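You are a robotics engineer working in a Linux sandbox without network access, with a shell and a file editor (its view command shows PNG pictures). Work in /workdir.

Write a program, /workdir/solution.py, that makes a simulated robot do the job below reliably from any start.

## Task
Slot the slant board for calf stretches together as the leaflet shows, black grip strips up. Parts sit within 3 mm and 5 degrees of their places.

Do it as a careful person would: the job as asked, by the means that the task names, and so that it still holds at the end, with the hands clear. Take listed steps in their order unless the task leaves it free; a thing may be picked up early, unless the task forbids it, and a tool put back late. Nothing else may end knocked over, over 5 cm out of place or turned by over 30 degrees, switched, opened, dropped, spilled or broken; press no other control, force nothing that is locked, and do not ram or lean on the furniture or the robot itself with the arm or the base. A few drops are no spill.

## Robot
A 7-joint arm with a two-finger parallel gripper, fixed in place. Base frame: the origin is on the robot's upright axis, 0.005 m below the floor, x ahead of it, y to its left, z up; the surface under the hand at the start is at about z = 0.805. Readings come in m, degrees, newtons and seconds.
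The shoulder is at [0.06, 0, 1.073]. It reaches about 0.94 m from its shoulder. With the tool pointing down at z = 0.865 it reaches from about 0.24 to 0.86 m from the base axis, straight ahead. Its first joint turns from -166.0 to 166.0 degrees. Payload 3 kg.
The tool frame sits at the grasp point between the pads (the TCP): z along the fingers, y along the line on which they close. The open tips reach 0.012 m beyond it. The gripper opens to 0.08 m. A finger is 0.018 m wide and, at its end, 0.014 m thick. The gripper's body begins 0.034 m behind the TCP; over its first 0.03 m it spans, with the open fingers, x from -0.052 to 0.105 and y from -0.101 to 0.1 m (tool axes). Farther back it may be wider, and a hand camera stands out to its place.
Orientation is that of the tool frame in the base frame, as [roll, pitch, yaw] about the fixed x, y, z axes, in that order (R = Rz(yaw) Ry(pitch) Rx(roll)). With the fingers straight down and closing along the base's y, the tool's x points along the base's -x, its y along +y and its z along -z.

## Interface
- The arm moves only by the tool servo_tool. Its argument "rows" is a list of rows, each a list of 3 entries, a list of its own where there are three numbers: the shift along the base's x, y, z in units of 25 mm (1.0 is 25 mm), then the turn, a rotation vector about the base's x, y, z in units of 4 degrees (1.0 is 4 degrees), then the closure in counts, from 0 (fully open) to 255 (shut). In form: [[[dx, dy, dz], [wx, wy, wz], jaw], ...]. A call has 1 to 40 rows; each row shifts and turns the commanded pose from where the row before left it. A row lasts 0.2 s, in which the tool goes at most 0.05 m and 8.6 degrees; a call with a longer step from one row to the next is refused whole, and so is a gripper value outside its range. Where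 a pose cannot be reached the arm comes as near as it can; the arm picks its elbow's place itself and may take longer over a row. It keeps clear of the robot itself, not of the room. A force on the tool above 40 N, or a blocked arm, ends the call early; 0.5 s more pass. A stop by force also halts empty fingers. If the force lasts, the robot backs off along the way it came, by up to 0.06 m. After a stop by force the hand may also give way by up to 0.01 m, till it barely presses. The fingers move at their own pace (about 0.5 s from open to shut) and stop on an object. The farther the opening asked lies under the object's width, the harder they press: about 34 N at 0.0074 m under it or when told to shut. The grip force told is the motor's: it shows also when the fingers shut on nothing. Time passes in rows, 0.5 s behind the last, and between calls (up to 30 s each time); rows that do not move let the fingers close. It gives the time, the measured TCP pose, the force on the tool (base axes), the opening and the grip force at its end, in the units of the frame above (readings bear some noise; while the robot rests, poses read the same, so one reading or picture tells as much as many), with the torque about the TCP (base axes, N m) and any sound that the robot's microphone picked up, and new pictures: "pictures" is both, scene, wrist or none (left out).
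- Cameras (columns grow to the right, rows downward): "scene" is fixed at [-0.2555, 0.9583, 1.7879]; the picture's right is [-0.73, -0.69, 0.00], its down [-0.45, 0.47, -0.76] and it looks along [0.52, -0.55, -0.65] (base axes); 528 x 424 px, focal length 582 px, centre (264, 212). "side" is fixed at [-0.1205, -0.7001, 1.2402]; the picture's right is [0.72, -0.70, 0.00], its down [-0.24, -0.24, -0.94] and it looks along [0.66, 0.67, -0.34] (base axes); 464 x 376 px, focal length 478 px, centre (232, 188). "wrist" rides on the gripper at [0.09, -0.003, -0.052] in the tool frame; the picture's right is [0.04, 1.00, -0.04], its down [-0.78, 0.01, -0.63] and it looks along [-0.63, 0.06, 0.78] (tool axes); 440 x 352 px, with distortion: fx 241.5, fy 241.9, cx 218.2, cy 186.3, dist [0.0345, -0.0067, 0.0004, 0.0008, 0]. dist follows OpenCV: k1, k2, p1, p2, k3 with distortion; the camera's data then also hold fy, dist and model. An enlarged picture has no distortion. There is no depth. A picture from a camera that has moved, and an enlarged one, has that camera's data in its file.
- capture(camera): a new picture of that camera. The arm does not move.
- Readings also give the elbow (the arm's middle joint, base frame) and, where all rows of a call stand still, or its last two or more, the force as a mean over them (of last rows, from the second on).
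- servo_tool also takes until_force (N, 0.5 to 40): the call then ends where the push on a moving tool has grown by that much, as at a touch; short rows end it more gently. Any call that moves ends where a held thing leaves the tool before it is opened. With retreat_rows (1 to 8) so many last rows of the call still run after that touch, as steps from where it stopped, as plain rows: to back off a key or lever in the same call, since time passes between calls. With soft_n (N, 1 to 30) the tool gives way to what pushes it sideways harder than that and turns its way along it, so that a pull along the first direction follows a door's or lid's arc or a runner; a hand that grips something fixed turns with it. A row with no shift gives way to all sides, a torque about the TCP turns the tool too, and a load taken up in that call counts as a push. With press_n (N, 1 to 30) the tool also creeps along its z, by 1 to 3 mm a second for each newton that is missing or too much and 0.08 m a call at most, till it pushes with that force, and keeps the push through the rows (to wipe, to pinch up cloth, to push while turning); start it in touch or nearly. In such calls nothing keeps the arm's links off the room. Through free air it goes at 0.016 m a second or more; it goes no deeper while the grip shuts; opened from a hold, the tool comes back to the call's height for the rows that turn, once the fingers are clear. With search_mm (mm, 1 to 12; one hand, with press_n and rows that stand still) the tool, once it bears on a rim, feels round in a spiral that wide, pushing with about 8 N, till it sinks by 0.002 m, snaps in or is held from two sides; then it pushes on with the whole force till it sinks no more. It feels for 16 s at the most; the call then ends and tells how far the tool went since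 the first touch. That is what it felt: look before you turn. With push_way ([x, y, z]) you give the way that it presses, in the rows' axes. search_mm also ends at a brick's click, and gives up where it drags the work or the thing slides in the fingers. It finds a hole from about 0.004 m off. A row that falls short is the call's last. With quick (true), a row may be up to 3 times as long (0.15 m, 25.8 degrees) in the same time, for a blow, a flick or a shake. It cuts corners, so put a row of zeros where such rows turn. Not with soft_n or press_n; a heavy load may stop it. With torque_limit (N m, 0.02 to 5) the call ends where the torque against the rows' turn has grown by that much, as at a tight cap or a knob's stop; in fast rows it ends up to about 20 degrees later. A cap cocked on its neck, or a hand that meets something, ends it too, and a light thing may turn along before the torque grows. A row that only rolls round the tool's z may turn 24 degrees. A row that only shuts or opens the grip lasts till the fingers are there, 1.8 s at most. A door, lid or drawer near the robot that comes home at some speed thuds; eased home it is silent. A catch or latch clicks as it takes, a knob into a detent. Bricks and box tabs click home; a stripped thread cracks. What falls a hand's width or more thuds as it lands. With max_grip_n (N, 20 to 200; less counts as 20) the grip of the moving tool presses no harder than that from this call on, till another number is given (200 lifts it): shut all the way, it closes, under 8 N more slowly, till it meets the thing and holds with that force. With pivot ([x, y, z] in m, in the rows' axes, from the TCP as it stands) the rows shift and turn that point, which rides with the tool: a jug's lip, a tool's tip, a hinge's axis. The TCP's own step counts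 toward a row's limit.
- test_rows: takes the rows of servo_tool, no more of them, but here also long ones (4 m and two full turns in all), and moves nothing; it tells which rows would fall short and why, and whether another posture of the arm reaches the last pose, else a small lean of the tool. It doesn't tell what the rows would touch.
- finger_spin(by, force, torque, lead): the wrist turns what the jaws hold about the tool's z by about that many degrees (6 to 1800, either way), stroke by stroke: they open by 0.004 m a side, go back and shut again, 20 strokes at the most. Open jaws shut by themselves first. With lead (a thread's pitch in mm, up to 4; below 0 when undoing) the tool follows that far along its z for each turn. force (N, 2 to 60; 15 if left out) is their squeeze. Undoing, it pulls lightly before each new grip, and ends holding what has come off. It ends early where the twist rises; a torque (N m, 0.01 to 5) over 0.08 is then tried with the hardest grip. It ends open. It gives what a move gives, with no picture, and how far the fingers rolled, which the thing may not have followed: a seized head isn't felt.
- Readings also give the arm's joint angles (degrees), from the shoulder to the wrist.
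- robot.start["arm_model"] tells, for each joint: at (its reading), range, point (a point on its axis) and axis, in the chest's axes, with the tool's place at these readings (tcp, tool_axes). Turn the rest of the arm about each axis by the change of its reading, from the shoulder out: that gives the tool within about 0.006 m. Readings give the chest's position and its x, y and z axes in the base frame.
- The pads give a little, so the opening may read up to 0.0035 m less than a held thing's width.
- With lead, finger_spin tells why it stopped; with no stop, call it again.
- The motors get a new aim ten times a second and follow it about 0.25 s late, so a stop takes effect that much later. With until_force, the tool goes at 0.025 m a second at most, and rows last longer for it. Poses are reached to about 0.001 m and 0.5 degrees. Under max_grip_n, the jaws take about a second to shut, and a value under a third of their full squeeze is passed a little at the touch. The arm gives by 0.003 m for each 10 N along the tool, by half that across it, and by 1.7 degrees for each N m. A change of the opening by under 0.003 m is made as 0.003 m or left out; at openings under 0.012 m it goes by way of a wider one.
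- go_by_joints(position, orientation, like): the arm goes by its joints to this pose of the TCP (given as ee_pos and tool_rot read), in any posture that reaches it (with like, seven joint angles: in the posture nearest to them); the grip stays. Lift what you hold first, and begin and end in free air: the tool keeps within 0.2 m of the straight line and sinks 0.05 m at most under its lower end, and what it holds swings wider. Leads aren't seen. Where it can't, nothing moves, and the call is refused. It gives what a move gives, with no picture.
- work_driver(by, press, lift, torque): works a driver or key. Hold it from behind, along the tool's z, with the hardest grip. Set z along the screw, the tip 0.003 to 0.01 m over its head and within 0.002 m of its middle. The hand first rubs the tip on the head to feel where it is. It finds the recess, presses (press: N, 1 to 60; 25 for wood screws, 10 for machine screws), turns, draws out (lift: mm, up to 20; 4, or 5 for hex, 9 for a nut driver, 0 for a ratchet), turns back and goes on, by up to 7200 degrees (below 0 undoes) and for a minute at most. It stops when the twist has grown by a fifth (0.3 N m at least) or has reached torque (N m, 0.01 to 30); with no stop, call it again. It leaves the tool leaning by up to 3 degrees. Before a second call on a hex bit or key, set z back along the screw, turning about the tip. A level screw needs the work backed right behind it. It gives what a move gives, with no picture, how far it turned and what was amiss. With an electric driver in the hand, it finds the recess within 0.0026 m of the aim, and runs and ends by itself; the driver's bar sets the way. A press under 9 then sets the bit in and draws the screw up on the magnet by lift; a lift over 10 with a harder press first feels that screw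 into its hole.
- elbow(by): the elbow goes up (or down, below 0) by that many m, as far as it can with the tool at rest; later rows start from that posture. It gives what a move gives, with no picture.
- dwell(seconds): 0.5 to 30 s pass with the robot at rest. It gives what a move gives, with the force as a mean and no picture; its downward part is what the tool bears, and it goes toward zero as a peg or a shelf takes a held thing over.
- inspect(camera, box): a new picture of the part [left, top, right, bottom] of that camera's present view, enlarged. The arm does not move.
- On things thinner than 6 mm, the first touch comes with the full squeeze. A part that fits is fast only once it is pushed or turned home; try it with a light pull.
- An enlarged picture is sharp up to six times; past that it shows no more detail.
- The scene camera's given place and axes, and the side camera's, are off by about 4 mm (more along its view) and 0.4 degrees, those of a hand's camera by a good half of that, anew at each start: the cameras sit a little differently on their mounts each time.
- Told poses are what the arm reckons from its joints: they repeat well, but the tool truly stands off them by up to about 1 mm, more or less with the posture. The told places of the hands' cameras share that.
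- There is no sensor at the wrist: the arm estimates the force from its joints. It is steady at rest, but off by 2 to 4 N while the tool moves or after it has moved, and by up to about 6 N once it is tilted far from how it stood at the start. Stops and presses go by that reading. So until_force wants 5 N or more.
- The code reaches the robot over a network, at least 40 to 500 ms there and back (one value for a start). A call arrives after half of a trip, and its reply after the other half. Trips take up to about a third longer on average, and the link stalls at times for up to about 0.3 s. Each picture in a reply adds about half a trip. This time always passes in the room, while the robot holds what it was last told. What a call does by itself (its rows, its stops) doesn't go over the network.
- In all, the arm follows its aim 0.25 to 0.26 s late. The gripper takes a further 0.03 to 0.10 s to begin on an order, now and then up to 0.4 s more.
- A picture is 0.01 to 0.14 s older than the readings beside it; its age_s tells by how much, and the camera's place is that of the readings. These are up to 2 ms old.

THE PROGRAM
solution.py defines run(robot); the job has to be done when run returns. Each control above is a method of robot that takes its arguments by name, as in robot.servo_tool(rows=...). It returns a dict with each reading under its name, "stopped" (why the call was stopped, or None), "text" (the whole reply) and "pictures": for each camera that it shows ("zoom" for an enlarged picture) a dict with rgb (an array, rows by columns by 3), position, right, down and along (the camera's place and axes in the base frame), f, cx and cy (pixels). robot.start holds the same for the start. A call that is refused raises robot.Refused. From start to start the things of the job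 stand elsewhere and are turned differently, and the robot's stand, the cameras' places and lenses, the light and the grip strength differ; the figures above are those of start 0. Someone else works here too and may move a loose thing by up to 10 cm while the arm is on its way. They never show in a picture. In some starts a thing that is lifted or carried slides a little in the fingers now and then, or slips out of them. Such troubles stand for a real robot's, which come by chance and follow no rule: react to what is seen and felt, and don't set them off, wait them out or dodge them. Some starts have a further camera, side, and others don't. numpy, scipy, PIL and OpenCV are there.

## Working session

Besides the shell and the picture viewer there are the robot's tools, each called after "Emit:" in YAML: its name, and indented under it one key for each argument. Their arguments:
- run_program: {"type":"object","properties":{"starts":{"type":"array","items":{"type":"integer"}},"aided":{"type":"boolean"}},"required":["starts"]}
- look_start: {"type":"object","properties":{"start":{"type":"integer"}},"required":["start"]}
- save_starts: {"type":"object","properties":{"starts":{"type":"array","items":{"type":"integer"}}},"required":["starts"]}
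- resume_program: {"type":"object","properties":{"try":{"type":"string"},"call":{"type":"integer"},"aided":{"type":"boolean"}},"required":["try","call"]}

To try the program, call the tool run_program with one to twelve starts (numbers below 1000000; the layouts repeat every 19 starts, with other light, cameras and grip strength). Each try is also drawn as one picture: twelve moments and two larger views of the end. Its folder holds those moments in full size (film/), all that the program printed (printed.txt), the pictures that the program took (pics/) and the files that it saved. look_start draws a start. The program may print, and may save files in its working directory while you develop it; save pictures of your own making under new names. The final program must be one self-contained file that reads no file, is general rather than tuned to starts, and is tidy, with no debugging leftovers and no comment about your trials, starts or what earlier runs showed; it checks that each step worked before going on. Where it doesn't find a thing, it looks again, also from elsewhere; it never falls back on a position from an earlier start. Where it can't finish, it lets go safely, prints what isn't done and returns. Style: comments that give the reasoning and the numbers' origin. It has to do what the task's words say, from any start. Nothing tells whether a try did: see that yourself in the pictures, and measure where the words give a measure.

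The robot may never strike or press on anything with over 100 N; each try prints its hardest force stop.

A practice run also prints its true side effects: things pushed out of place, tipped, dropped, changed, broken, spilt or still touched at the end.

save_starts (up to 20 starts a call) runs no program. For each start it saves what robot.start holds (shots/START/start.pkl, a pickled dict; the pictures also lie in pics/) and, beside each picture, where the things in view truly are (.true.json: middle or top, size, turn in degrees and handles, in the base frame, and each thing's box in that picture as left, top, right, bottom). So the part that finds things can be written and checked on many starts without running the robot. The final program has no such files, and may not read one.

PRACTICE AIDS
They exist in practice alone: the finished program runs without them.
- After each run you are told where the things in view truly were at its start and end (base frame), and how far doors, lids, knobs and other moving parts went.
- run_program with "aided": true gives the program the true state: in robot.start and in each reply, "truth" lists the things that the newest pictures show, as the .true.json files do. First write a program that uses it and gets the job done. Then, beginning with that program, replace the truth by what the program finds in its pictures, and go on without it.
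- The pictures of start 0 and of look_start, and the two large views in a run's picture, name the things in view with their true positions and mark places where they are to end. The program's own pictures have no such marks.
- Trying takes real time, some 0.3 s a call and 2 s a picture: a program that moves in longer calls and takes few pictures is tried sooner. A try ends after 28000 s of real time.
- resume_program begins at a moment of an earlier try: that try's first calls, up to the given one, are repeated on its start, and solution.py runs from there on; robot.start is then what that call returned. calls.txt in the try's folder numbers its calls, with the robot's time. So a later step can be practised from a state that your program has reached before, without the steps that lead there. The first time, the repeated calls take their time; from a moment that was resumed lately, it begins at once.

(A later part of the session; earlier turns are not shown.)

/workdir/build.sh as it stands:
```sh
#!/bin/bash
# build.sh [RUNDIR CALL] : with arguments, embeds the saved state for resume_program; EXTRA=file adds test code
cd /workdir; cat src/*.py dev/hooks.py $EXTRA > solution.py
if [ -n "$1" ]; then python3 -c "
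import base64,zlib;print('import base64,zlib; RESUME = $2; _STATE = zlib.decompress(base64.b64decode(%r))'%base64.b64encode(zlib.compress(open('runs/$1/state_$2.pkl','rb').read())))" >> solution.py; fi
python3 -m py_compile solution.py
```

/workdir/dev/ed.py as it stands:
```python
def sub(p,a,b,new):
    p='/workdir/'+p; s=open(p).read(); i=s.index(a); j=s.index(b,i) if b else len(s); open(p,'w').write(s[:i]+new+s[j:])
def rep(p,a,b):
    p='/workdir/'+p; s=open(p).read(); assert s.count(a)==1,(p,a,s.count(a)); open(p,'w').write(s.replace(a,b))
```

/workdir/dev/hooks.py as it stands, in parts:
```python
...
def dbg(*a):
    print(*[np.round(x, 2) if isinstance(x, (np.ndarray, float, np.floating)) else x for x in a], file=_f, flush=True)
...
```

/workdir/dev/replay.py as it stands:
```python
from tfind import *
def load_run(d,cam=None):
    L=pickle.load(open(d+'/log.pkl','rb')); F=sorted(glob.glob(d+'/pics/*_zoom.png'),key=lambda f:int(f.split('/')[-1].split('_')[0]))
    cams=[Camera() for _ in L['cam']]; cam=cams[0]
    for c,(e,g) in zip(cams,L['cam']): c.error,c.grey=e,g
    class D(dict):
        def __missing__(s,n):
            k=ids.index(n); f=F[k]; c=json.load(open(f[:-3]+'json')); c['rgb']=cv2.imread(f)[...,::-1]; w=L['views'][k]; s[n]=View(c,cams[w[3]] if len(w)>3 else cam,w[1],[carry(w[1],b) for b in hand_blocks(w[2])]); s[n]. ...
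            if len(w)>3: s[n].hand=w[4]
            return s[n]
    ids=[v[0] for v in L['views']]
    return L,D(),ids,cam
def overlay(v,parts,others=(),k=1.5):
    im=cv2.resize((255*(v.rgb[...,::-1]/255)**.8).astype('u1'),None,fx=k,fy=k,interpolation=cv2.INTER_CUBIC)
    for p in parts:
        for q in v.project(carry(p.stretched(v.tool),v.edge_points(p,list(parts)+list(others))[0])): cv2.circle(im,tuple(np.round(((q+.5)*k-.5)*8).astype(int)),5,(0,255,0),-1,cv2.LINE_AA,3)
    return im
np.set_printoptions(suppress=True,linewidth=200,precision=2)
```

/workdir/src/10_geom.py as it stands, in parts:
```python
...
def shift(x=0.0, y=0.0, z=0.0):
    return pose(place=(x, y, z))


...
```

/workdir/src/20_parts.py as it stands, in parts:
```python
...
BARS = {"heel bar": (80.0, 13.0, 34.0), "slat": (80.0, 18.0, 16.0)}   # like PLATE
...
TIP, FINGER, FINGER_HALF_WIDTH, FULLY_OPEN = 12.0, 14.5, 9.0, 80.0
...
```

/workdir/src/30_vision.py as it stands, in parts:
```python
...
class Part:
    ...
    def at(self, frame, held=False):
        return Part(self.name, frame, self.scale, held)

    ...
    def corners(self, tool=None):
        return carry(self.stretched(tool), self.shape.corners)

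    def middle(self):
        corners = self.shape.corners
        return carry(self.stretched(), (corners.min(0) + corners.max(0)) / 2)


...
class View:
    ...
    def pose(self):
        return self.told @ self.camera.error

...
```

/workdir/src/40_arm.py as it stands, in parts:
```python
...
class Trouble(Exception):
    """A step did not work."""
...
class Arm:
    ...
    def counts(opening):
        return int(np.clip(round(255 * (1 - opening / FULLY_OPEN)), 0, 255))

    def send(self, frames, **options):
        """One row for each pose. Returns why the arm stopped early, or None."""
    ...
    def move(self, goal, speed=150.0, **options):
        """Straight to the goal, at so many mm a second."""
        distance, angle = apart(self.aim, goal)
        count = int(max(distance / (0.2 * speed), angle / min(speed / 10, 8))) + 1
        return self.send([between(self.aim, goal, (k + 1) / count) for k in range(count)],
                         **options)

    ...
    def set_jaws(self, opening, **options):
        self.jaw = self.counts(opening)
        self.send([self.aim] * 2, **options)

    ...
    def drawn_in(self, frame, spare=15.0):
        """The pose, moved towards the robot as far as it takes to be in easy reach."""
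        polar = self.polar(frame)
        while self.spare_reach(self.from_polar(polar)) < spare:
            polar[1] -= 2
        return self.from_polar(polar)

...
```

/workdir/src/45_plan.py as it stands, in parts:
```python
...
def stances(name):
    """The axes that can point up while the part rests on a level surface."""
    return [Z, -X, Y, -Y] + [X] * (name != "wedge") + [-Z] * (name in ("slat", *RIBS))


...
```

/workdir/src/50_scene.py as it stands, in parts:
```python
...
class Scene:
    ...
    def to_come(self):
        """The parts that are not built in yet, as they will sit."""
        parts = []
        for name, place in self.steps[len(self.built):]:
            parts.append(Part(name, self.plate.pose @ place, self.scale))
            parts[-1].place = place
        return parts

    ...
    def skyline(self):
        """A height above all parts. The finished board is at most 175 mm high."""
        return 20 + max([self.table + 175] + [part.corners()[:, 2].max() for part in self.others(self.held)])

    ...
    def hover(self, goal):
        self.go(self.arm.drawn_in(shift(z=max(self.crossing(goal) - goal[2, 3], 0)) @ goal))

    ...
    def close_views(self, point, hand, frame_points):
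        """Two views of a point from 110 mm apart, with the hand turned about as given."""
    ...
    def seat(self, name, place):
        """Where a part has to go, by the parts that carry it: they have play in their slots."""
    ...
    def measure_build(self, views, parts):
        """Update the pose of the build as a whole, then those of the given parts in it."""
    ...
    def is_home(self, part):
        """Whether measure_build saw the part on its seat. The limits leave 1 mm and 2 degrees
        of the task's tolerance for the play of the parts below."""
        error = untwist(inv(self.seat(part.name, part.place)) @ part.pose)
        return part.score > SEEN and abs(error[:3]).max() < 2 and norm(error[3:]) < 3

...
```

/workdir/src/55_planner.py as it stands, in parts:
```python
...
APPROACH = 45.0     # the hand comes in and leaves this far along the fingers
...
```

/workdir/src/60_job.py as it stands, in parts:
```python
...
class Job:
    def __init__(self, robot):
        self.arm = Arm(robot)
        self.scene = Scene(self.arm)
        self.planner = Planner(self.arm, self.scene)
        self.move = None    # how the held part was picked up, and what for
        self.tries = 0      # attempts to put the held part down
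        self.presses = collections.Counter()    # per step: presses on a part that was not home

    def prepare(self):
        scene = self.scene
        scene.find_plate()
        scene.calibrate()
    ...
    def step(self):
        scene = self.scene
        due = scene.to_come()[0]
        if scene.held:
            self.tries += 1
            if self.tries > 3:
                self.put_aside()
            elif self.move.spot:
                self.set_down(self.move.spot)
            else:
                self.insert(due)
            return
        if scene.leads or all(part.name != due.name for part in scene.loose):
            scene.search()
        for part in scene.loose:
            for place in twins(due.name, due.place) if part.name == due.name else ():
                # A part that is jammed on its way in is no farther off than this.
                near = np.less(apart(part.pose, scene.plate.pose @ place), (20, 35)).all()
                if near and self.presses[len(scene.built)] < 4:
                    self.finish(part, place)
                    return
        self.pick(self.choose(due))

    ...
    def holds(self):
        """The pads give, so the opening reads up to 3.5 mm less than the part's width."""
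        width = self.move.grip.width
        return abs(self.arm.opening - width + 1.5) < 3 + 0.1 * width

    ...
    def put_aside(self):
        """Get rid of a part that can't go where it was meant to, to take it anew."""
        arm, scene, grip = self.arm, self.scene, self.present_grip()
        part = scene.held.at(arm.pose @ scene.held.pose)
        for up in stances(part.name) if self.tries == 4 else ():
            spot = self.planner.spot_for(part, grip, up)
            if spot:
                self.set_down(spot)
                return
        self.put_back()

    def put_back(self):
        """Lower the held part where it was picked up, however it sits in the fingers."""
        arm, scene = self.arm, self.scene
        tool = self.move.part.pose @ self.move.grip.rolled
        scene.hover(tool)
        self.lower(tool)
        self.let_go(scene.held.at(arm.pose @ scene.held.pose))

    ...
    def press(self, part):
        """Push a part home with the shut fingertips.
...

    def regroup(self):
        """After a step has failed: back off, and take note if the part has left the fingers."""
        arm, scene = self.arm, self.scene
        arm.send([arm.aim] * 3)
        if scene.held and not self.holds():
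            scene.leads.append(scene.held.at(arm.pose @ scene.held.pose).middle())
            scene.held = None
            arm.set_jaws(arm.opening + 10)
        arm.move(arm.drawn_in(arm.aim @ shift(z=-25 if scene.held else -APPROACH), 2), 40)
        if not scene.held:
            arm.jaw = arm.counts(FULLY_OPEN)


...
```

```bash
cd /workdir/dev && cat ed.py && cat state.py && cat sum.sh chk.py drop.py && cat t15.py
```

```text
def sub(p,a,b,new):
    p='/workdir/'+p; s=open(p).read(); i=s.index(a); j=s.index(b,i) if b else len(s); open(p,'w').write(s[:i]+new+s[j:])
def rep(p,a,b):
    p='/workdir/'+p; s=open(p).read(); assert s.count(a)==1,(p,a,s.count(a)); open(p,'w').write(s.replace(a,b))
from replay import *
import io
def dbg(*a): pass
for f in ('40_arm','45_plan','50_scene','55_planner','60_job'): exec(compile(open(f'/workdir/src/{f}.py').read(),f,'exec'))
def load_state(run,n):
    class U(pickle.Unpickler):
        def persistent_load(s,p): return None if p[0]=='spy' else SHAPES[p[1]] if p[0]=='shape' else globals()[p[1]]
    job=Job.__new__(Job); job.__dict__.update(U(open(f'/workdir/runs/{run}/state_{n}.pkl','rb')).load()); return job
def raw_views(run,job,first,last):
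    """views by the index of their picture files (no log needed)"""
    F=sorted(glob.glob(f'/workdir/runs/{run}/pics/*_zoom.png'),key=lambda f:int(f.split('/')[-1].split('_')[0])); V=[]
    for f in F[first:last]:
        c=json.load(open(f[:-3]+'json')); c['rgb']=cv2.imread(f)[...,::-1]; tool=camera_pose(c)@inv(job.arm.mount)
        V.append(View(c,job.arm.camera,tool,[carry(tool,b) for b in hand_blocks(80)],420)); V[-1].id=0
    return V
#!/bin/bash
# sum.sh RUN [regex] : events only
grep -E "^(${2:-TROUBLE|SLID|found build|found .* False|Traceback|real})" /workdir/runs/$1/trace.txt | sed -E 's/ +/ /g; s/\[ /[/g' | cut -c1-${3:-170}
# stdin lines: start  plate x y z yaw  then x y z of low, tall, wedge, wedge, heel, 5 slats (mm, from the tool's reply)
from colstat import *
exec(open('/workdir/src/30_vision.py').read()); exec(open('/workdir/src/45_plan.py').read())
for line in sys.stdin:
    a=list(map(float,line.split())); P=shift(*a[1:4])@turn(a[4]*Z); Q=np.reshape(a[5:],(-1,3)); names=['low rib','tall rib','wedge','wedge','heel bar']+['slat']*5; out=[]
    for s in np.arange(.9,1.1,.002):
        for dy in (-.4,0,.4):   # yaw is rounded to a degree
            M=[(n,Part(n,P@turn(dy*Z)@shift(z=10*s)@f,s).middle()) for n,f in leaflet(s,1)]
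            e=[min(norm(m-q) for n,m in M if n==name) for name,q in zip(names,Q)]; out.append((norm(e),s,e))
    _,s,e=min(out); print(int(a[0]),'scale %.3f (layout %.3f)'%(s,true_scale(int(a[0]))),np.round(e,1),'OK' if max(e)<3 else 'BAD')
# drop.py start:step:fraction:roll[:last_step] ...  builds a test solution.py that lets the part of that step fall on its way
import sys,pickle,os
cfg={}
for a in sys.argv[1:]:
    v=a.split(':'); s=pickle.load(open(f'/workdir/shots/{v[0]}/start.pkl','rb'))
    cfg[round(float(sum(s['pictures']['scene']['position'])),3)]=(int(v[1]),float(v[2]),int(v[4]) if len(v)>4 else int(v[1]),float(v[3]))
open('/tmp/x_drop.py','w').write('''
_CFG = %r
_hover = Scene.hover; _done = []
def _cfg(r): return _CFG[round(float(sum(r.start['pictures']['scene']['position'])), 3)]
def _h(self, goal):
    k, frac, last, roll = _cfg(self.arm.robot)
    if _done or len(self.built) != k or self.held.name != self.to_come()[0].name: return _hover(self, goal)
    _done.append(1); arm = self.arm; a, b = arm.polar(arm.aim), arm.polar(goal)
    _hover(self, arm.from_polar(a + frac * (b - a)) @ turn(roll * X))
    arm.set_jaws(arm.opening + 14); arm.set_jaws(0)
    raise Trouble('TEST DROP')
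Scene.hover = _h
_s1 = Job.step
def _one(self):
    if not RESUME: self.last = _cfg(self.arm.robot)[2]
    _s1(self)
    if len(self.scene.built) > self.last: self.scene.steps = self.scene.steps[:len(self.scene.built)]
Job.step = _one
'''%cfg)
os.system('EXTRA=/tmp/x_drop.py /workdir/build.sh')
from state import *
def desk_image(job,extra=()):
    sc=job.scene; K=sc.desk; c=lambda a:np.clip(a*255,0,255).astype('u1')
    im=np.dstack([c(K.clutter*.6),c(K.room/90+.25*(K.room>0)),c(0*K.room)]).copy(); px=lambda p:tuple(((p[:2]-K.origin)/K.CELL).astype(int)[::-1].tolist())
    for p in sc.others(sc.held)+list(extra):
        for q in p.outline(300): cv2.circle(im,px(q),0,(0,0,255) if p in extra else (255,255,255))
    for r in (650,780): cv2.circle(im,px(job.arm.shoulder),int(r/K.CELL),(0,200,255))
    return im[250:700,30:870]
if __name__=='__main__':
    mont([cv2.resize(desk_image(load_state(*a.split(':'))),None,fx=.7,fy=.7,interpolation=cv2.INTER_AREA) for a in sys.argv[1:]],'/workdir/pics/a.png',2)
```

```bash
cd /workdir/dev && python3 - <<'E'
from ed import *
sub('src/60_job.py','    def regroup(self):',None,'''    def review(self):
        """A last look at all bars, for a later step may have lifted an earlier one."""
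        scene = self.scene
        bars = [part for part in scene.built if part.name in BARS]
        self.arm.jaw = self.arm.counts(FULLY_OPEN)
        self.amiss = []
        for some in (bars[3:], bars[:3]):
            views = scene.close_views(some[1].middle(), 0, np.concatenate([bar.corners() for bar in bars]))
            scene.measure_build(views, some)
            self.amiss += [part for part in some if not scene.is_home(part)]
        for part in self.amiss:
            self.press(part.at(scene.seat(part.name, part.place)))
        if self.amiss:
            raise Trouble("a bar was off its seat")

    # ---- mishaps -------------------------------------------------------------------

    def regroup(self):
        """After a step has failed: back off, and take note if the part has left the fingers."""
        arm, scene = self.arm, self.scene
        arm.send([arm.aim] * 3)
        if scene.held and not self.holds():
            scene.leads.append(scene.held.at(arm.pose @ scene.held.pose).middle())
            scene.held = None
            arm.set_jaws(arm.opening + 10)
        if arm.pose[2, 3] < scene.skyline():
            arm.move(arm.drawn_in(arm.aim @ shift(z=-25 if scene.held else -APPROACH), 2), 40)
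        if not scene.held:
            arm.jaw = arm.counts(FULLY_OPEN)

    def attempt(self, action):
        """Whether the action worked. If not, the trouble is told and counted."""
        try:
            if self.upset:
                self.upset = False
                self.regroup()
            action()
            return True
        except (Trouble, self.arm.robot.Refused) as trouble:
            print(f"Trouble: {trouble}.")
            dbg('TROUBLE', trouble)
            self.troubles[len(self.scene.built), str(trouble)] += 1
            self.upset = True
            return False

    def work(self):
        """Whether the board got done. A smooth job takes some 35 steps; it is given up after
        four times as many, or when one part has met the same trouble five times."""
        scene = self.scene
        for _ in range(140):
            action = self.step if scene.to_come() else self.review if scene.steps else self.prepare
            if self.attempt(action) and action == self.review:
                return True
            if max(self.troubles.values(), default=0) >= 5:
                break
        return False

    def leave(self):
        """Put down what is still in the fingers, and lift the hand clear of everything."""
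        arm, scene = self.arm, self.scene
        for action in (self.put_aside, self.put_back, self.put_back):
            self.attempt(lambda: scene.held and action())
        self.attempt(lambda: scene.hover(arm.aim))


def run(robot):
    job = Job(robot)
    try:
        done = job.work()
    finally:
        job.leave()
    if done:
        print("The slant board is put together.")
    elif not job.scene.steps:
        print("Not done: nothing is built, for the base plate could not be found and measured.")
    elif job.scene.to_come():
        print("Not done. Still to be put in:", ", ".join(part.name for part in job.scene.to_come()))
    else:
        print("Not done: all parts were put in, but the last look did not show every bar on its seat.")
''')
rep('src/60_job.py','''        self.amiss = []
        for some''','''        amiss = []
        for some''')
rep('src/60_job.py','self.amiss += [','amiss += [')
rep('src/60_job.py','''        for part in self.amiss:
            self.press(part.at(scene.seat(part.name, part.place)))
        if self.amiss:''','''        for part in amiss:
            self.press(part.at(scene.seat(part.name, part.place)))
        if amiss:''')
rep('src/60_job.py','''part that was not home

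''','''part that was not home
        self.troubles = collections.Counter()   # per step and kind of trouble
        self.upset = False  # whether the last step has failed

''')
rep('src/60_job.py','''            if self.tries > 3:
                self.put_aside()
''','''            if self.tries > 4:
                self.put_back()
            elif self.tries > 3:
                self.put_aside()
''')
rep('src/60_job.py','for up in stances(part.name) if self.tries == 4 else ():','for up in stances(part.name):')
E
cd /workdir && ./build.sh && cd dev && timeout 560 python3 t14.py 2>&1 | tail -22 | cut -c1-200
```

```text
(no output)
```

```bash
cd /workdir/dev && cat t14.py
```

```text
# offline planner test on the true layouts
from replay import *
for f in ('40_arm','45_plan','50_scene','55_planner','60_job'): exec(open(f'/workdir/src/{f}.py').read())
class R: pass
def setup(st):
    r=R(); r.start=pickle.load(open(f'/workdir/shots/{st}/start.pkl','rb')); job=Job(r); sc=job.scene; s=true_scale(st)
    TP=true_poses(truth(st),s); sc.plate=[Part(n,F,s) for n,F,_ in TP if n=='plate'][0]; sc.loose=[Part(n,F,s) for n,F,_ in TP if n!='plate']
    sc.scale=s; sc.table=sc.plate.pose[2,3]-20*s
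    sc.steps=leaflet(s,-np.sign(sc.plate.pose[:3,1]@(sc.plate.pose[:3,3]-job.arm.shoulder)))
    sc.desk=Desk.__new__(Desk); sc.desk.origin=np.zeros(2); sc.desk.clutter=np.ones((2,2),bool)
    return job
if __name__=='__main__':
  for st in map(int,sys.argv[1:]):
    job=setup(st); sc=job.scene; P=job.planner; t0=time.time(); o=''
    def detour(part):
        m=next(P.moves(part,sc.others(),0),None)
        return m and Move(part,m[0],m[1],'x')
    P.detour=detour; aside=[]
    while sc.to_come():
        due=sc.to_come()[0]; m=next(filter(None,P.choices()),None)
        if m and m.spot: o+=' DETOUR(%s)'%m.part.name; sc.loose.remove(m.part); aside.append(m.part.name); continue
        if m:
            g=untwist(inv(top_of(m.part.name,sc.scale))@m.grip.frame); o+=' %s%.1f/%d%s'%(m.part.name[0],m.grip.cost,m.opening-m.grip.width,'r%d'%m.grip.roll if m.grip.roll else ''); sc.loose.remove(m.part)
        elif due.name in aside: aside.remove(due.name)
        else: o+=' NONE(%s)'%due.name
        sc.built.append(due)
    print(st,o,'%.0fs'%(time.time()-t0),flush=True)
```

```bash
cd /workdir/dev && (python3 t14.py 0 1 2 3 4 5 6 7 8 9 > /tmp/a1 2>&1 & python3 t14.py 10 11 12 13 14 15 16 17 18 > /tmp/a2 2>&1; wait); cat /tmp/a1 /tmp/a2 | cut -c1-170
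```

```text
0  t0.0/16 l0.0/16 w0.0/16 w0.0/16 h0.0/16 s0.0/16 s0.0/10 s0.0/16 s0.0/16 s0.0/16 1s
1  t0.0/16 l0.0/16 w0.0/16 w0.0/16 DETOUR(slat) h0.0/16 s0.0/16 s0.0/16 s0.0/16 s0.0/16 3s
2  t0.0/16 l0.0/16 w0.0/16 w0.0/16 DETOUR(slat) h0.0/16 s0.0/16 s0.0/16 s0.0/16 s0.0/16 3s
3  t0.0/16 l1.0/16 w0.0/16 w0.0/16 h0.0/15 s2.0/10 s0.0/16 s0.0/16 s0.0/16 s1.0/16 1s
4  t0.0/16 l0.0/16 w0.0/16 w0.0/16 DETOUR(slat) h0.0/16 s0.0/16 s0.0/16 s0.0/16 s0.0/16 3s
5  t0.0/16 l0.0/16 w0.0/16 w0.0/16 DETOUR(slat) h0.0/16 s0.0/6 s0.0/16 s0.0/16 s0.0/16 3s
6  t0.0/16 l0.0/16 w0.0/16 w0.0/16 DETOUR(slat) h0.0/16 s0.0/16 s0.0/16 s1.0/16 s0.0/16 2s
7  t0.0/16 l1.5/16r-3 w0.0/16 w0.0/16 h0.0/16 DETOUR(slat) s0.0/16 s0.0/16 s0.0/16 s0.0/16 2s
8  t0.0/16 l0.0/16 w0.0/16 w0.0/16 DETOUR(slat) h0.0/16 s0.0/16 s0.0/16 s0.0/16 s0.0/16 3s
9  t0.0/16 l0.0/16 w0.0/16 w0.0/16 h0.0/16 s2.0/3 s0.0/16 s0.0/16 s0.0/16 s0.0/16 1s
10  t0.0/15 l0.0/15 w0.0/15 w0.0/15 h0.0/16 s0.0/16 s0.0/16 s0.0/16 s0.0/16 s0.0/16 1s
11  t0.0/16 l0.0/16 w0.0/16 w0.0/16 h0.0/16 s0.0/16 s0.0/6 s0.0/16 s0.0/16 s0.0/16 1s
12  t0.0/16 l0.0/16 w0.0/16 w0.0/16 DETOUR(slat) h0.0/16 s0.0/16 s0.0/16 s0.0/16 s0.0/16 3s
13  t0.0/16 l0.0/16 w0.0/16 w1.0/16r-2 DETOUR(slat) h0.0/16 s0.0/16 s0.0/16 s0.0/16 s0.0/16 3s
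14  t0.0/16 l0.0/16 w0.0/16 w5.0/16r-10 DETOUR(slat) h0.0/15 s0.0/16 s2.0/16 s0.0/16 s0.0/16 3s
15  t0.0/15 l1.5/15r-3 w0.0/15 w0.0/15 h0.0/16 s0.0/16 s0.0/3 s0.0/16 s0.0/16 s0.0/16 1s
16  t0.0/16 l0.0/16 w0.0/16 w0.0/16 DETOUR(slat) h0.0/16 s0.0/16 s0.0/16 s0.0/16 s0.0/16 2s
17  t0.0/15 l0.0/15 w0.0/15 w0.0/15 DETOUR(slat) h0.0/16 s0.0/16 s0.0/16 s0.0/16 s0.0/16 2s
18  t0.0/16 l0.0/16 w0.0/16 w0.0/16 h0.0/15 s0.0/16 s0.0/16 s0.0/16 s0.0/16 s1.0/16 1s
```

Emit:
run_program:
  starts: [12,15,18,21,22,25,26,30,32]

```text
start 12: the program ran to its end; ended at 865 s after 501 calls; force stops 0; side effects: none; picture: runs/018_start12/film.png
truly, at the start (base frame, m): base plate middle [0.317, 0.48, 0.81], turned -53.0 degrees; low cross rib middle [0.463, 0.318, 0.841], turned 131.0 degrees; tall cross rib middle [0.508, 0.266, 0.861], turned 131.0 degrees; wedge side middle [0.429, 0.608, 0.878], turned 137.0 degrees; wedge side middle [0.479, 0.662, 0.878], turned 137.0 degrees; heel bar middle [0.561, 0.198, 0.826], turned 146.0 degrees; tread slat middle [0.046, 0.766, 0.816], turned 129.0 degrees; tread slat middle [0.074, 0.705, 0.816], turned 134.0 degrees; tread slat middle [0.117, 0.658, 0.816], turned 128.0 degrees; tread slat middle [0.173, 0.612, 0.816], turned 125.0 degrees; tread slat middle [0.674, 0.179, 0.816], turned 59.0 degrees; rib board middle [0.532, 0.238, 0.811], turned -49.0 degrees; add key middle [0.694, 0.328, 0.858], slid to -0.0 (shut 0.0, open 0.002); wedge board middle [0.454, 0.635, 0.812], turned -43.0 degrees; start key middle [0.721, 0.299, 0.858], slid to -0.0 (shut 0.0, open 0.002); hold timer middle [0.717, 0.295, 0.828], turned -48.0 degrees
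truly, at the end (base frame, m): base plate middle [0.317, 0.48, 0.81], turned -53.0 degrees; low cross rib middle [0.285, 0.522, 0.838], turned 127.0 degrees; tall cross rib middle [0.37, 0.408, 0.859], turned 127.0 degrees; wedge side middle [0.27, 0.445, 0.891], turned -53.0 degrees; wedge side middle [0.363, 0.515, 0.891], turned -53.0 degrees; heel bar middle [0.24, 0.582, 0.879], turned 127.0 degrees; tread slat middle [0.325, 0.469, 0.92], turned 127.0 degrees; tread slat middle [0.295, 0.508, 0.902], turned 127.0 degrees; tread slat middle [0.265, 0.548, 0.884], turned 127.0 degrees; tread slat middle [0.385, 0.39, 0.956], turned 127.0 degrees; tread slat middle [0.355, 0.429, 0.938], turned 127.0 degrees; tread board middle [0.111, 0.692, 0.804], turned -53.0 degrees; wedge board middle [0.454, 0.635, 0.812], turned -43.0 degrees; yoga block middle [0.26, 0.937, 0.837], turned 52.0 degrees; middle bench drawer middle [0.395, 0.536, 0.668], slid to 0.0 (shut 0.0, open 0.36)
truly, parts that move: add key slides from 0 (shut) to 2 (open) mm: -0 at the start, -0 to -0 on the way, -0 at the end; start key slides from 0 (shut) to 2 (open) mm: -0 at the start, -0 to -0 on the way, -0 at the end; clear key slides from 0 (shut) to 2 (open) mm: -0 at the start, -0 to -0 on the way, -0 at the end; mat spray trigger turns from 0 (shut) to 20 (open) degrees: -0 at the start, -0 to -0 on the way, -0 at the end; middle bench drawer slides from 0 (shut) to 360 (open) mm: 0 at the start, 0 to 0 on the way, 0 at the end; right bench drawer slides from 0 (shut) to 360 (open) mm: 0 at the start, 0 to 0 on the way, 0 at the end; left bench drawer slides from 0 (shut) to 360 (open) mm: 42.7 at the start, 42.7 to 42.7 on the way, 42.7 at the end
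Trouble: the heel bar does not go in.
Trouble: the heel bar does not go in.
The slant board is put together.

start 15: the program ran to its end; ended at 892 s after 480 calls; force stops 0; side effects: none; picture: runs/018_start15/film.png
truly, at the start (base frame, m): base plate middle [0.559, 0.037, 0.81], turned -98.0 degrees; low cross rib middle [0.558, -0.151, 0.835], turned 83.0 degrees; tall cross rib middle [0.556, -0.234, 0.855], turned 82.0 degrees; wedge side middle [0.724, 0.082, 0.87], turned 98.0 degrees; wedge side middle [0.789, 0.091, 0.87], turned 98.0 degrees; heel bar middle [0.555, -0.301, 0.824], turned -98.0 degrees; tread slat middle [0.528, 0.516, 0.815], turned 141.0 degrees; tread slat middle [0.558, 0.402, 0.816], turned -73.0 degrees; tread slat middle [0.524, 0.342, 0.816], turned 102.0 degrees; tread slat middle [0.578, 0.287, 0.816], turned -86.0 degrees; tread slat middle [0.534, -0.476, 0.808], turned 30.0 degrees; tread board middle [0.542, 0.376, 0.805], turned -82.0 degrees
truly, at the end (base frame, m): base plate middle [0.555, 0.036, 0.81], turned -99.0 degrees; low cross rib middle [0.562, 0.082, 0.835], turned 81.0 degrees; tall cross rib middle [0.542, -0.042, 0.853], turned 81.0 degrees; wedge side middle [0.504, 0.044, 0.882], turned -99.0 degrees; wedge side middle [0.605, 0.028, 0.882], turned -99.0 degrees; heel bar middle [0.572, 0.148, 0.871], turned -99.0 degrees; tread slat middle [0.546, -0.019, 0.923], turned 81.0 degrees; tread slat middle [0.56, 0.067, 0.892], turned -99.0 degrees; tread slat middle [0.553, 0.024, 0.907], turned 81.0 degrees; tread slat middle [0.566, 0.11, 0.876], turned -99.0 degrees; tread slat middle [0.539, -0.063, 0.939], turned 81.0 degrees; tread board middle [0.542, 0.376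, 0.805], turned -82.0 degrees; wedge board middle [0.758, 0.087, 0.812], turned -82.0 degrees; middle bench drawer middle [0.647, 0.047, 0.669], slid to 0.0 (shut 0.0, open 0.36); slant board leaflet middle [0.951, 0.07, 0.933], turned -87.0 degrees; yoga block middle [0.836, 0.444, 0.839], turned -66.0 degrees
truly, parts that move: add key slides from 0 (shut) to 2 (open) mm: -0 at the start, -0 to -0 on the way, -0 at the end; start key slides from 0 (shut) to 2 (open) mm: -0 at the start, -0 to -0 on the way, -0 at the end; mat spray trigger turns from 0 (shut) to 20 (open) degrees: -0 at the start, -0 to -0 on the way, -0 at the end; clear key slides from 0 (shut) to 2 (open) mm: -0 at the start, -0 to -0 on the way, -0 at the end; middle bench drawer slides from 0 (shut) to 360 (open) mm: 0 at the start, 0 to 0 on the way, 0 at the end; left bench drawer slides from 0 (shut) to 360 (open) mm: 0 at the start, 0 to 0 on the way, 0 at the end
Trouble: the heel bar is not where it was seen.
Trouble: the slat is not where it was seen.
Trouble: the slat can't be put in the way it is held.
Trouble: the slat has turned in the fingers.
The slant board is put together.

start 18: the program ran to its end; ended at 728 s after 422 calls; force stops 0; side effects: none; picture: runs/018_start18/film.png
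truly, at the start (base frame, m): base plate middle [0.363, 0.408, 0.813], turned -49.0 degrees; low cross rib middle [0.529, 0.265, 0.842], turned 130.0 degrees; tall cross rib middle [0.57, 0.216, 0.861], turned 130.0 degrees; wedge side middle [0.516, 0.539, 0.877], turned 133.0 degrees; wedge side middle [0.566, 0.586, 0.877], turned 133.0 degrees; heel bar middle [0.576, 0.148, 0.828], turned 128.0 degrees; tread slat middle [0.054, 0.803, 0.816], turned 19.0 degrees; tread slat middle [0.122, 0.676, 0.819], turned 130.0 degrees; tread slat middle [0.187, 0.645, 0.819], turned 124.0 degrees; tread slat middle [0.306, 0.662, 0.819], turned 128.0 degrees; tread slat middle [0.723, 0.072, 0.816], turned -152.0 degrees; tread board middle [0.167, 0.657, 0.807], turned -46.0 degrees; wedge board middle [0.541, 0.562, 0.815], turned -47.0 degrees
truly, at the end (base frame, m): base plate middle [0.364, 0.408, 0.813], turned -49.0 degrees; low cross rib middle [0.331, 0.445, 0.84], turned 131.0 degrees; tall cross rib middle [0.419, 0.345, 0.859], turned 131.0 degrees; wedge side middle [0.323, 0.372, 0.889], turned -49.0 degrees; wedge side middle [0.405, 0.443, 0.889], turned -49.0 degrees; heel bar middle [0.286, 0.498, 0.877], turned 131.0 degrees; tread slat middle [0.433, 0.328, 0.95], turned -49.0 degrees; tread slat middle [0.373, 0.398, 0.916], turned 131.0 degrees; tread slat middle [0.342, 0.433, 0.899], turned 131.0 degrees; tread slat middle [0.312, 0.468, 0.883], turned 131.0 degrees; tread slat middle [0.403, 0.363, 0.933], turned -49.0 degrees; tread board middle [0.167, 0.657, 0.807], turned -46.0 degrees; wedge board middle [0.541, 0.562, 0.815], turned -47.0 degrees; middle bench drawer middle [0.44, 0.505, 0.672], slid to 0.0 (shut 0.0, open 0.36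)
truly, parts that move: add key slides from 0 (shut) to 2 (open) mm: -0 at the start, -0 to -0 on the way, -0 at the end; start key slides from 0 (shut) to 2 (open) mm: -0 at the start, -0 to -0 on the way, -0 at the end; clear key slides from 0 (shut) to 2 (open) mm: -0 at the start, -0 to -0 on the way, -0 at the end; middle bench drawer slides from 0 (shut) to 360 (open) mm: 0 at the start, 0 to 0 on the way, 0 at the end; mat spray trigger turns from 0 (shut) to 20 (open) degrees: -0 at the start, -0 to -0 on the way, -0 at the end; left bench drawer slides from 0 (shut) to 360 (open) mm: 0 at the start, 0 to 0 on the way, 0 at the end
The slant board is put together.

start 21: the program ran to its end; ended at 434 s after 208 calls; force stops 0; side effects: none; picture: runs/018_start21/film.png
truly, at the start (base frame, m): base plate middle [0.459, 0.376, 0.809], turned -50.0 degrees; low cross rib middle [0.635, 0.239, 0.84], turned 122.0 degrees; tall cross rib middle [0.672, 0.181, 0.86], turned 122.0 degrees; wedge side middle [0.597, 0.496, 0.878], turned 126.0 degrees; wedge side middle [0.657, 0.54, 0.878], turned 126.0 degrees; heel bar middle [0.713, 0.102, 0.825], turned -60.0 degrees; tread slat middle [0.131, 0.733, 0.812], turned -91.0 degrees; tread slat middle [0.231, 0.647, 0.815], turned 157.0 degrees; tread slat middle [0.308, 0.617, 0.815], turned 146.0 degrees; tread slat middle [0.331, 0.553, 0.815], turned 142.0 degrees; tread slat middle [0.746, -0.018, 0.813], turned 54.0 degrees; rib board middle [0.692, 0.149, 0.81], turned -58.0 degrees; add key middle [0.842, 0.233, 0.857], slid to -0.0 (shut 0.0, open 0.002); wedge board middle [0.627, 0.518, 0.811], turned -54.0 degrees
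truly, at the end (base frame, m): base plate middle [0.459, 0.376, 0.809], turned -50.0 degrees; low cross rib middle [0.519, 0.169, 0.88], turned 0.0 degrees; tall cross rib middle [0.517, 0.307, 0.858], turned 130.0 degrees; wedge side middle [0.597, 0.496, 0.878], turned 126.0 degrees; wedge side middle [0.657, 0.54, 0.878], turned 126.0 degrees; heel bar middle [0.713, 0.102, 0.825], turned -60.0 degrees; tread slat middle [0.131, 0.733, 0.812], turned -91.0 degrees; tread slat middle [0.231, 0.647, 0.815], turned 157.0 degrees; tread slat middle [0.308, 0.617, 0.815], turned 146.0 degrees; tread slat middle [0.331, 0.553, 0.815], turned 142.0 degrees; tread slat middle [0.746, -0.018, 0.813], turned 54.0 degrees; rib board middle [0.692, 0.149, 0.81], turned -58.0 degrees; add key middle [0.842, 0.233, 0.857], slid to -0.0 (shut 0.0, open 0.002); start key middle [0.868, 0.202, 0.857], slid to -0.0 (shut 0.0, open 0.002); wedge board middle [0.627, 0.518, 0.811], turned -54.0 degrees; hold timer middle [0.863, 0.198, 0.827], turned -50.0 degrees
truly, parts that move: add key slides from 0 (shut) to 2 (open) mm: -0 at the start, -0 to -0 on the way, -0 at the end; middle bench drawer slides from 0 (shut) to 360 (open) mm: 0 at the start, 0 to 0 on the way, 0 at the end; start key slides from 0 (shut) to 2 (open) mm: -0 at the start, -0 to -0 on the way, -0 at the end; clear key slides from 0 (shut) to 2 (open) mm: -0 at the start, -0 to -0 on the way, -0 at the end; right bench drawer slides from 0 (shut) to 360 (open) mm: 0 at the start, 0 to 0 on the way, 0 at the end
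Trouble: the low rib can't be put in the way it is held.
Trouble: the low rib has turned in the fingers.
Trouble: the low rib can't be put in the way it is held.
Trouble: the desk is not where the low rib was to be set down.
Trouble: the desk is not where the low rib was to be set down.
Trouble: the desk is not where the low rib was to be set down.
Trouble: the desk is not where the low rib was to be set down.
Trouble: the desk is not where the low rib was to be set down.
Trouble: the desk is not where the low rib was to be set down.
Not done. Still to be put in: low rib, wedge, wedge, heel bar, slat, slat, slat, slat, slat

start 22: the program ran to its end; ended at 665 s after 423 calls; force stops 0; side effects: none; picture: runs/018_start22/film.png
truly, at the start (base frame, m): base plate middle [0.385, 0.385, 0.804], turned -68.0 degrees; low cross rib middle [0.516, 0.232, 0.832], turned -57.0 degrees; tall cross rib middle [0.543, 0.206, 0.849], turned 125.0 degrees; wedge side middle [0.521, 0.474, 0.866], turned 122.0 degrees; wedge side middle [0.571, 0.519, 0.866], turned 122.0 degrees; heel bar middle [0.547, 0.104, 0.819], turned -52.0 degrees; tread slat middle [0.091, 0.801, 0.807], turned 42.0 degrees; tread slat middle [0.172, 0.685, 0.81], turned 142.0 degrees; tread slat middle [0.191, 0.609, 0.81], turned -56.0 degrees; tread slat middle [0.244, 0.575, 0.81], turned 132.0 degrees; tread slat middle [0.612, 0.058, 0.81], turned -62.0 degrees; tread board middle [0.19, 0.647, 0.799], turned -56.0 degrees; wedge board middle [0.543, 0.502, 0.806], turned -58.0 degrees
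truly, at the end (base frame, m): base plate middle [0.384, 0.385, 0.804], turned -68.0 degrees; low cross rib middle [0.366, 0.429, 0.83], turned -68.0 degrees; tall cross rib middle [0.414, 0.309, 0.849], turned 112.0 degrees; wedge side middle [0.335, 0.365, 0.878], turned -68.0 degrees; wedge side middle [0.433, 0.404, 0.878], turned -68.0 degrees; heel bar middle [0.341, 0.492, 0.866], turned -68.0 degrees; tread slat middle [0.422, 0.29, 0.937], turned -68.0 degrees; tread slat middle [0.389, 0.373, 0.904], turned 112.0 degrees; tread slat middle [0.372, 0.414, 0.888], turned -68.0 degrees; tread slat middle [0.355, 0.456, 0.871], turned 112.0 degrees; tread slat middle [0.405, 0.331, 0.92], turned -68.0 degrees; tread board middle [0.19, 0.647, 0.799], turned -56.0 degrees; wedge board middle [0.543, 0.502, 0.806], turned -58.0 degrees; middle bench drawer middle [0.447, 0.464, 0.663], slid to 0.0 (shut 0.0, open 0.36); slant board leaflet middle [0.667, 0.677, 0.927], turned -53.0 degrees; yoga block middle [0.347, 0.895, 0.833], turned 26.0 degrees
truly, parts that move: add key slides from 0 (shut) to 2 (open) mm: -0 at the start, -0 to -0 on the way, -0 at the end; start key slides from 0 (shut) to 2 (open) mm: -0 at the start, -0 to -0 on the way, -0 at the end; clear key slides from 0 (shut) to 2 (open) mm: -0 at the start, -0 to -0 on the way, -0 at the end; middle bench drawer slides from 0 (shut) to 360 (open) mm: 0 at the start, 0 to 0 on the way, 0 at the end; mat spray trigger turns from 0 (shut) to 20 (open) degrees: -0 at the start, -0 to -0 on the way, -0 at the end; left bench drawer slides from 0 (shut) to 360 (open) mm: 0 at the start, 0 to 0 on the way, 0 at the end
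The slant board is put together.

start 25: the program ran to its end; ended at 753 s after 466 calls; force stops 0; side effects: none; picture: runs/018_start25/film.png
truly, at the start (base frame, m): base plate middle [0.517, 0.173, 0.808], turned -82.0 degrees; low cross rib middle [0.543, -0.029, 0.836], turned 99.0 degrees; tall cross rib middle [0.551, -0.091, 0.855], turned 98.0 degrees; wedge side middle [0.701, 0.242, 0.871], turned 96.0 degrees; wedge side middle [0.768, 0.249, 0.871], turned 96.0 degrees; heel bar middle [0.578, -0.176, 0.823], turned -79.0 degrees; tread slat middle [0.519, 0.665, 0.811], turned 144.0 degrees; tread slat middle [0.52, 0.529, 0.814], turned 89.0 degrees; tread slat middle [0.476, 0.468, 0.814], turned 98.0 degrees; tread slat middle [0.512, 0.387, 0.814], turned 74.0 degrees; tread slat middle [0.568, -0.327, 0.806], turned 108.0 degrees; rib board middle [0.556, -0.124, 0.809], turned -82.0 degrees; add key middle [0.746, -0.134, 0.857], slid to -0.0 (shut 0.0, open 0.002); start key middle [0.752, -0.173, 0.857], slid to -0.0 (shut 0.0, open 0.002); hold timer middle [0.746, -0.174, 0.828], turned -81.0 degrees; clear key middle [0.758, -0.213, 0.857], slid to -0.0 (shut 0.0, open 0.002)
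truly, at the end (base frame, m): base plate middle [0.517, 0.173, 0.808], turned -82.0 degrees; low cross rib middle [0.51, 0.22, 0.834], turned 98.0 degrees; tall cross rib middle [0.528, 0.092, 0.853], turned 98.0 degrees; wedge side middle [0.464, 0.165, 0.882], turned -82.0 degrees; wedge side middle [0.569, 0.181, 0.882], turned -82.0 degrees; heel bar middle [0.5, 0.289, 0.871], turned -82.0 degrees; tread slat middle [0.525, 0.116, 0.925], turned 98.0 degrees; tread slat middle [0.518, 0.16, 0.909], turned 98.0 degrees; tread slat middle [0.512, 0.205, 0.893], turned 98.0 degrees; tread slat middle [0.505, 0.25, 0.876], turned 98.0 degrees; tread slat middle [0.531, 0.07, 0.942], turned 98.0 degrees; tread board middle [0.5, 0.497, 0.802], turned -90.0 degrees; wedge board middle [0.735, 0.245, 0.81], turned -84.0 degrees; middle bench drawer middle [0.634, 0.182, 0.667], slid to 0.0 (shut 0.0, open 0.36)
truly, parts that move: add key slides from 0 (shut) to 2 (open) mm: -0 at the start, -0 to -0 on the way, -0 at the end; start key slides from 0 (shut) to 2 (open) mm: -0 at the start, -0 to -0 on the way, -0 at the end; clear key slides from 0 (shut) to 2 (open) mm: -0 at the start, -0 to -0 on the way, -0 at the end; mat spray trigger turns from 0 (shut) to 20 (open) degrees: -0 at the start, -0 to -0 on the way, -0 at the end; middle bench drawer slides from 0 (shut) to 360 (open) mm: 0 at the start, 0 to 0 on the way, 0 at the end; left bench drawer slides from 0 (shut) to 360 (open) mm: 0 at the start, 0 to 0 on the way, 0 at the end
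The slant board is put together.

start 26: the program ran to its end; ended at 730 s after 463 calls; force stops 0; side effects: none; picture: runs/018_start26/film.png
truly, at the start (base frame, m): base plate middle [0.443, 0.066, 0.801], turned -91.0 degrees; low cross rib middle [0.485, -0.123, 0.826], turned 87.0 degrees; tall cross rib middle [0.48, -0.209, 0.847], turned 83.0 degrees; wedge side middle [0.664, 0.052, 0.862], turned 97.0 degrees; wedge side middle [0.729, 0.059, 0.862], turned 97.0 degrees; heel bar middle [0.457, -0.254, 0.815], turned 75.0 degrees; tread slat middle [0.486, 0.551, 0.804], turned 59.0 degrees; tread slat middle [0.458, 0.437, 0.807], turned 82.0 degrees; tread slat middle [0.468, 0.358, 0.807], turned 93.0 degrees; tread slat middle [0.497, 0.29, 0.807], turned 99.0 degrees; tread slat middle [0.515, -0.478, 0.799], turned 84.0 degrees; tread board middle [0.479, 0.384, 0.796], turned -86.0 degrees
truly, at the end (base frame, m): base plate middle [0.442, 0.067, 0.801], turned -91.0 degrees; low cross rib middle [0.442, 0.114, 0.827], turned 90.0 degrees; tall cross rib middle [0.44, -0.012, 0.845], turned 89.0 degrees; wedge side middle [0.39, 0.068, 0.873], turned -91.0 degrees; wedge side middle [0.493, 0.067, 0.873], turned -91.0 degrees; heel bar middle [0.444, 0.181, 0.862], turned 89.0 degrees; tread slat middle [0.441, 0.011, 0.915], turned -90.0 degrees; tread slat middle [0.442, 0.055, 0.899], turned 90.0 degrees; tread slat middle [0.442, 0.099, 0.883], turned 89.0 degrees; tread slat middle [0.443, 0.143, 0.867], turned 90.0 degrees; tread slat middle [0.44, -0.033, 0.931], turned 90.0 degrees; tread board middle [0.479, 0.384, 0.796], turned -86.0 degrees; wedge board middle [0.697, 0.056, 0.803], turned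 -83.0 degrees; middle bench drawer middle [0.575, 0.061, 0.66], slid to 0.0 (shut 0.0, open 0.36)
truly, parts that move: add key slides from 0 (shut) to 2 (open) mm: -0 at the start, -0 to -0 on the way, -0 at the end; middle bench drawer slides from 0 (shut) to 360 (open) mm: 0 at the start, 0 to 0 on the way, 0 at the end; start key slides from 0 (shut) to 2 (open) mm: -0 at the start, -0 to -0 on the way, -0 at the end; clear key slides from 0 (shut) to 2 (open) mm: -0 at the start, -0 to -0 on the way, -0 at the end; mat spray trigger turns from 0 (shut) to 20 (open) degrees: -0 at the start, -0 to -0 on the way, -0 at the end; left bench drawer slides from 0 (shut) to 360 (open) mm: 51.5 at the start, 51.5 to 51.5 on the way, 51.5 at the end
Trouble: the slat is not where it was seen.
The slant board is put together.

start 30: the program ran to its end; ended at 1968 s after 911 calls; force stops 0; side effects: none; picture: runs/018_start30/film.png
truly, at the start (base frame, m): base plate middle [0.381, 0.291, 0.809], turned 127.0 degrees; low cross rib middle [0.52, 0.14, 0.837], turned 137.0 degrees; tall cross rib middle [0.567, 0.096, 0.857], turned 137.0 degrees; wedge side middle [0.525, 0.383, 0.873], turned 133.0 degrees; wedge side middle [0.575, 0.43, 0.873], turned 133.0 degrees; heel bar middle [0.639, 0.05, 0.823], turned -38.0 degrees; tread slat middle [0.072, 0.599, 0.815], turned 102.0 degrees; tread slat middle [0.164, 0.559, 0.815], turned 137.0 degrees; tread slat middle [0.195, 0.511, 0.815], turned 136.0 degrees; tread slat middle [0.247, 0.477, 0.815], turned 128.0 degrees; tread slat middle [0.762, -0.092, 0.807], turned -41.0 degrees; rib board middle [0.592, 0.073, 0.81], turned -43.0 degrees
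truly, at the end (base frame, m): base plate middle [0.381, 0.291, 0.809], turned 127.0 degrees; low cross rib middle [0.411, 0.252, 0.835], turned 128.0 degrees; tall cross rib middle [0.33, 0.358, 0.855], turned 128.0 degrees; wedge side middle [0.338, 0.258, 0.885], turned 127.0 degrees; wedge side middle [0.424, 0.325, 0.885], turned 127.0 degrees; heel bar middle [0.454, 0.196, 0.873], turned -52.0 degrees; tread slat middle [0.072, 0.599, 0.815], turned 102.0 degrees; tread slat middle [0.373, 0.302, 0.912], turned 128.0 degrees; tread slat middle [0.401, 0.265, 0.895], turned 128.0 degrees; tread slat middle [0.429, 0.228, 0.878], turned 128.0 degrees; tread slat middle [0.345, 0.339, 0.929], turned -52.0 degrees; yoga block middle [0.324, 0.77, 0.837], turned 43.0 degrees; yoga block middle [0.486, 0.974, 0.837], turned 125.0 degrees; tread board middle [0.176, 0.545, 0.803], turned -44.0 degrees; slant board leaflet middle [0.689, 0.559, 0.931], turned -48.0 degrees
truly, parts that move: start key slides from 0 (shut) to 2 (open) mm: -0 at the start, -0 to -0 on the way, -0 at the end; add key slides from 0 (shut) to 2 (open) mm: -0 at the start, -0 to -0 on the way, -0 at the end; clear key slides from 0 (shut) to 2 (open) mm: -0 at the start, -0 to -0 on the way, -0 at the end; middle bench drawer slides from 0 (shut) to 360 (open) mm: 0 at the start, 0 to 0 on the way, 0 at the end; mat spray trigger turns from 0 (shut) to 20 (open) degrees: -0 at the start, -0 to -0 on the way, -0 at the end; left bench drawer slides from 0 (shut) to 360 (open) mm: 59.9 at the start, 59.9 to 59.9 on the way, 59.9 at the end; right bench drawer slides from 0 (shut) to 360 (open) mm: 0 at the start, 0 to 0 on the way, 0 at the end
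Trouble: the part has slipped out of the fingers.
Trouble: no slat is to be had.
Trouble: no slat is to be had.
Trouble: no slat is to be had.
Trouble: no slat is to be had.
Trouble: no slat is to be had.
Not done. Still to be put in: slat

start 32: the program ran to its end; ended at 363 s after 137 calls; force stops 0; side effects: none; picture: runs/018_start32/film.png
truly, at the start (base frame, m): base plate middle [0.506, 0.336, 0.803], turned -45.0 degrees; low cross rib middle [0.641, 0.154, 0.833], turned 131.0 degrees; tall cross rib middle [0.686, 0.102, 0.854], turned 131.0 degrees; wedge side middle [0.627, 0.472, 0.871], turned 126.0 degrees; wedge side middle [0.686, 0.516, 0.871], turned 126.0 degrees; heel bar middle [0.711, 0.036, 0.818], turned 128.0 degrees; tread slat middle [0.158, 0.73, 0.805], turned -149.0 degrees; tread slat middle [0.29, 0.645, 0.809], turned -37.0 degrees; tread slat middle [0.343, 0.583, 0.809], turned 141.0 degrees; tread slat middle [0.394, 0.517, 0.809], turned 128.0 degrees; tread slat middle [0.799, -0.072, 0.806], turned 177.0 degrees; tread board middle [0.321, 0.597, 0.796], turned -54.0 degrees
truly, at the end (base frame, m): base plate middle [0.506, 0.336, 0.802], turned -45.0 degrees; low cross rib middle [0.641, 0.154, 0.833], turned 131.0 degrees; tall cross rib middle [0.826, 0.294, 0.843], turned -75.0 degrees; wedge side middle [0.627, 0.472, 0.871], turned 126.0 degrees; wedge side middle [0.686, 0.516, 0.871], turned 126.0 degrees; heel bar middle [0.711, 0.036, 0.818], turned 128.0 degrees; tread slat middle [0.158, 0.73, 0.805], turned -149.0 degrees; tread slat middle [0.29, 0.645, 0.809], turned -37.0 degrees; tread slat middle [0.343, 0.583, 0.809], turned 141.0 degrees; tread slat middle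 [0.394, 0.517, 0.809], turned 128.0 degrees; tread slat middle [0.799, -0.072, 0.806], turned 177.0 degrees; add key middle [0.865, 0.181, 0.851], slid to -0.0 (shut 0.0, open 0.002); start key middle [0.89, 0.15, 0.851], slid to -0.0 (shut 0.0, open 0.002); mat spray trigger middle [1.035, 0.228, 0.972], turned to -0.0 degrees (shut 0.0, open 20.0); hold timer middle [0.886, 0.146, 0.821], turned -51.0 degrees; sponge middle [0.951, 0.224, 0.808]
truly, parts that move: middle bench drawer slides from 0 (shut) to 360 (open) mm: 0 at the start, 0 to 0 on the way, 0 at the end; add key slides from 0 (shut) to 2 (open) mm: -0 at the start, -0 to -0 on the way, -0 at the end; start key slides from 0 (shut) to 2 (open) mm: -0 at the start, -0 to -0 on the way, -0 at the end; clear key slides from 0 (shut) to 2 (open) mm: -0 at the start, -0 to -0 on the way, -0 at the end; mat spray trigger turns from 0 (shut) to 20 (open) degrees: -0 at the start, -0 to -0 on the way, -0 at the end
Trouble: the tall rib can't be put in the way it is held.
Trouble: the tall rib has turned in the fingers.
Trouble: the desk is not where the tall rib was to be set down.
Trouble: the desk is not where the tall rib was to be set down.
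Trouble: the tall rib has turned in the fingers.
Trouble: the tall rib can't be put in the way it is held.
Trouble: the desk is not where the tall rib was to be set down.
Trouble: the desk is not where the tall rib was to be set down.
Trouble: the desk is not where the tall rib was to be set down.
Trouble: the desk is not where the tall rib was to be set down.
Not done. Still to be put in: tall rib, low rib, wedge, wedge, heel bar, slat, slat, slat, slat, slat
```

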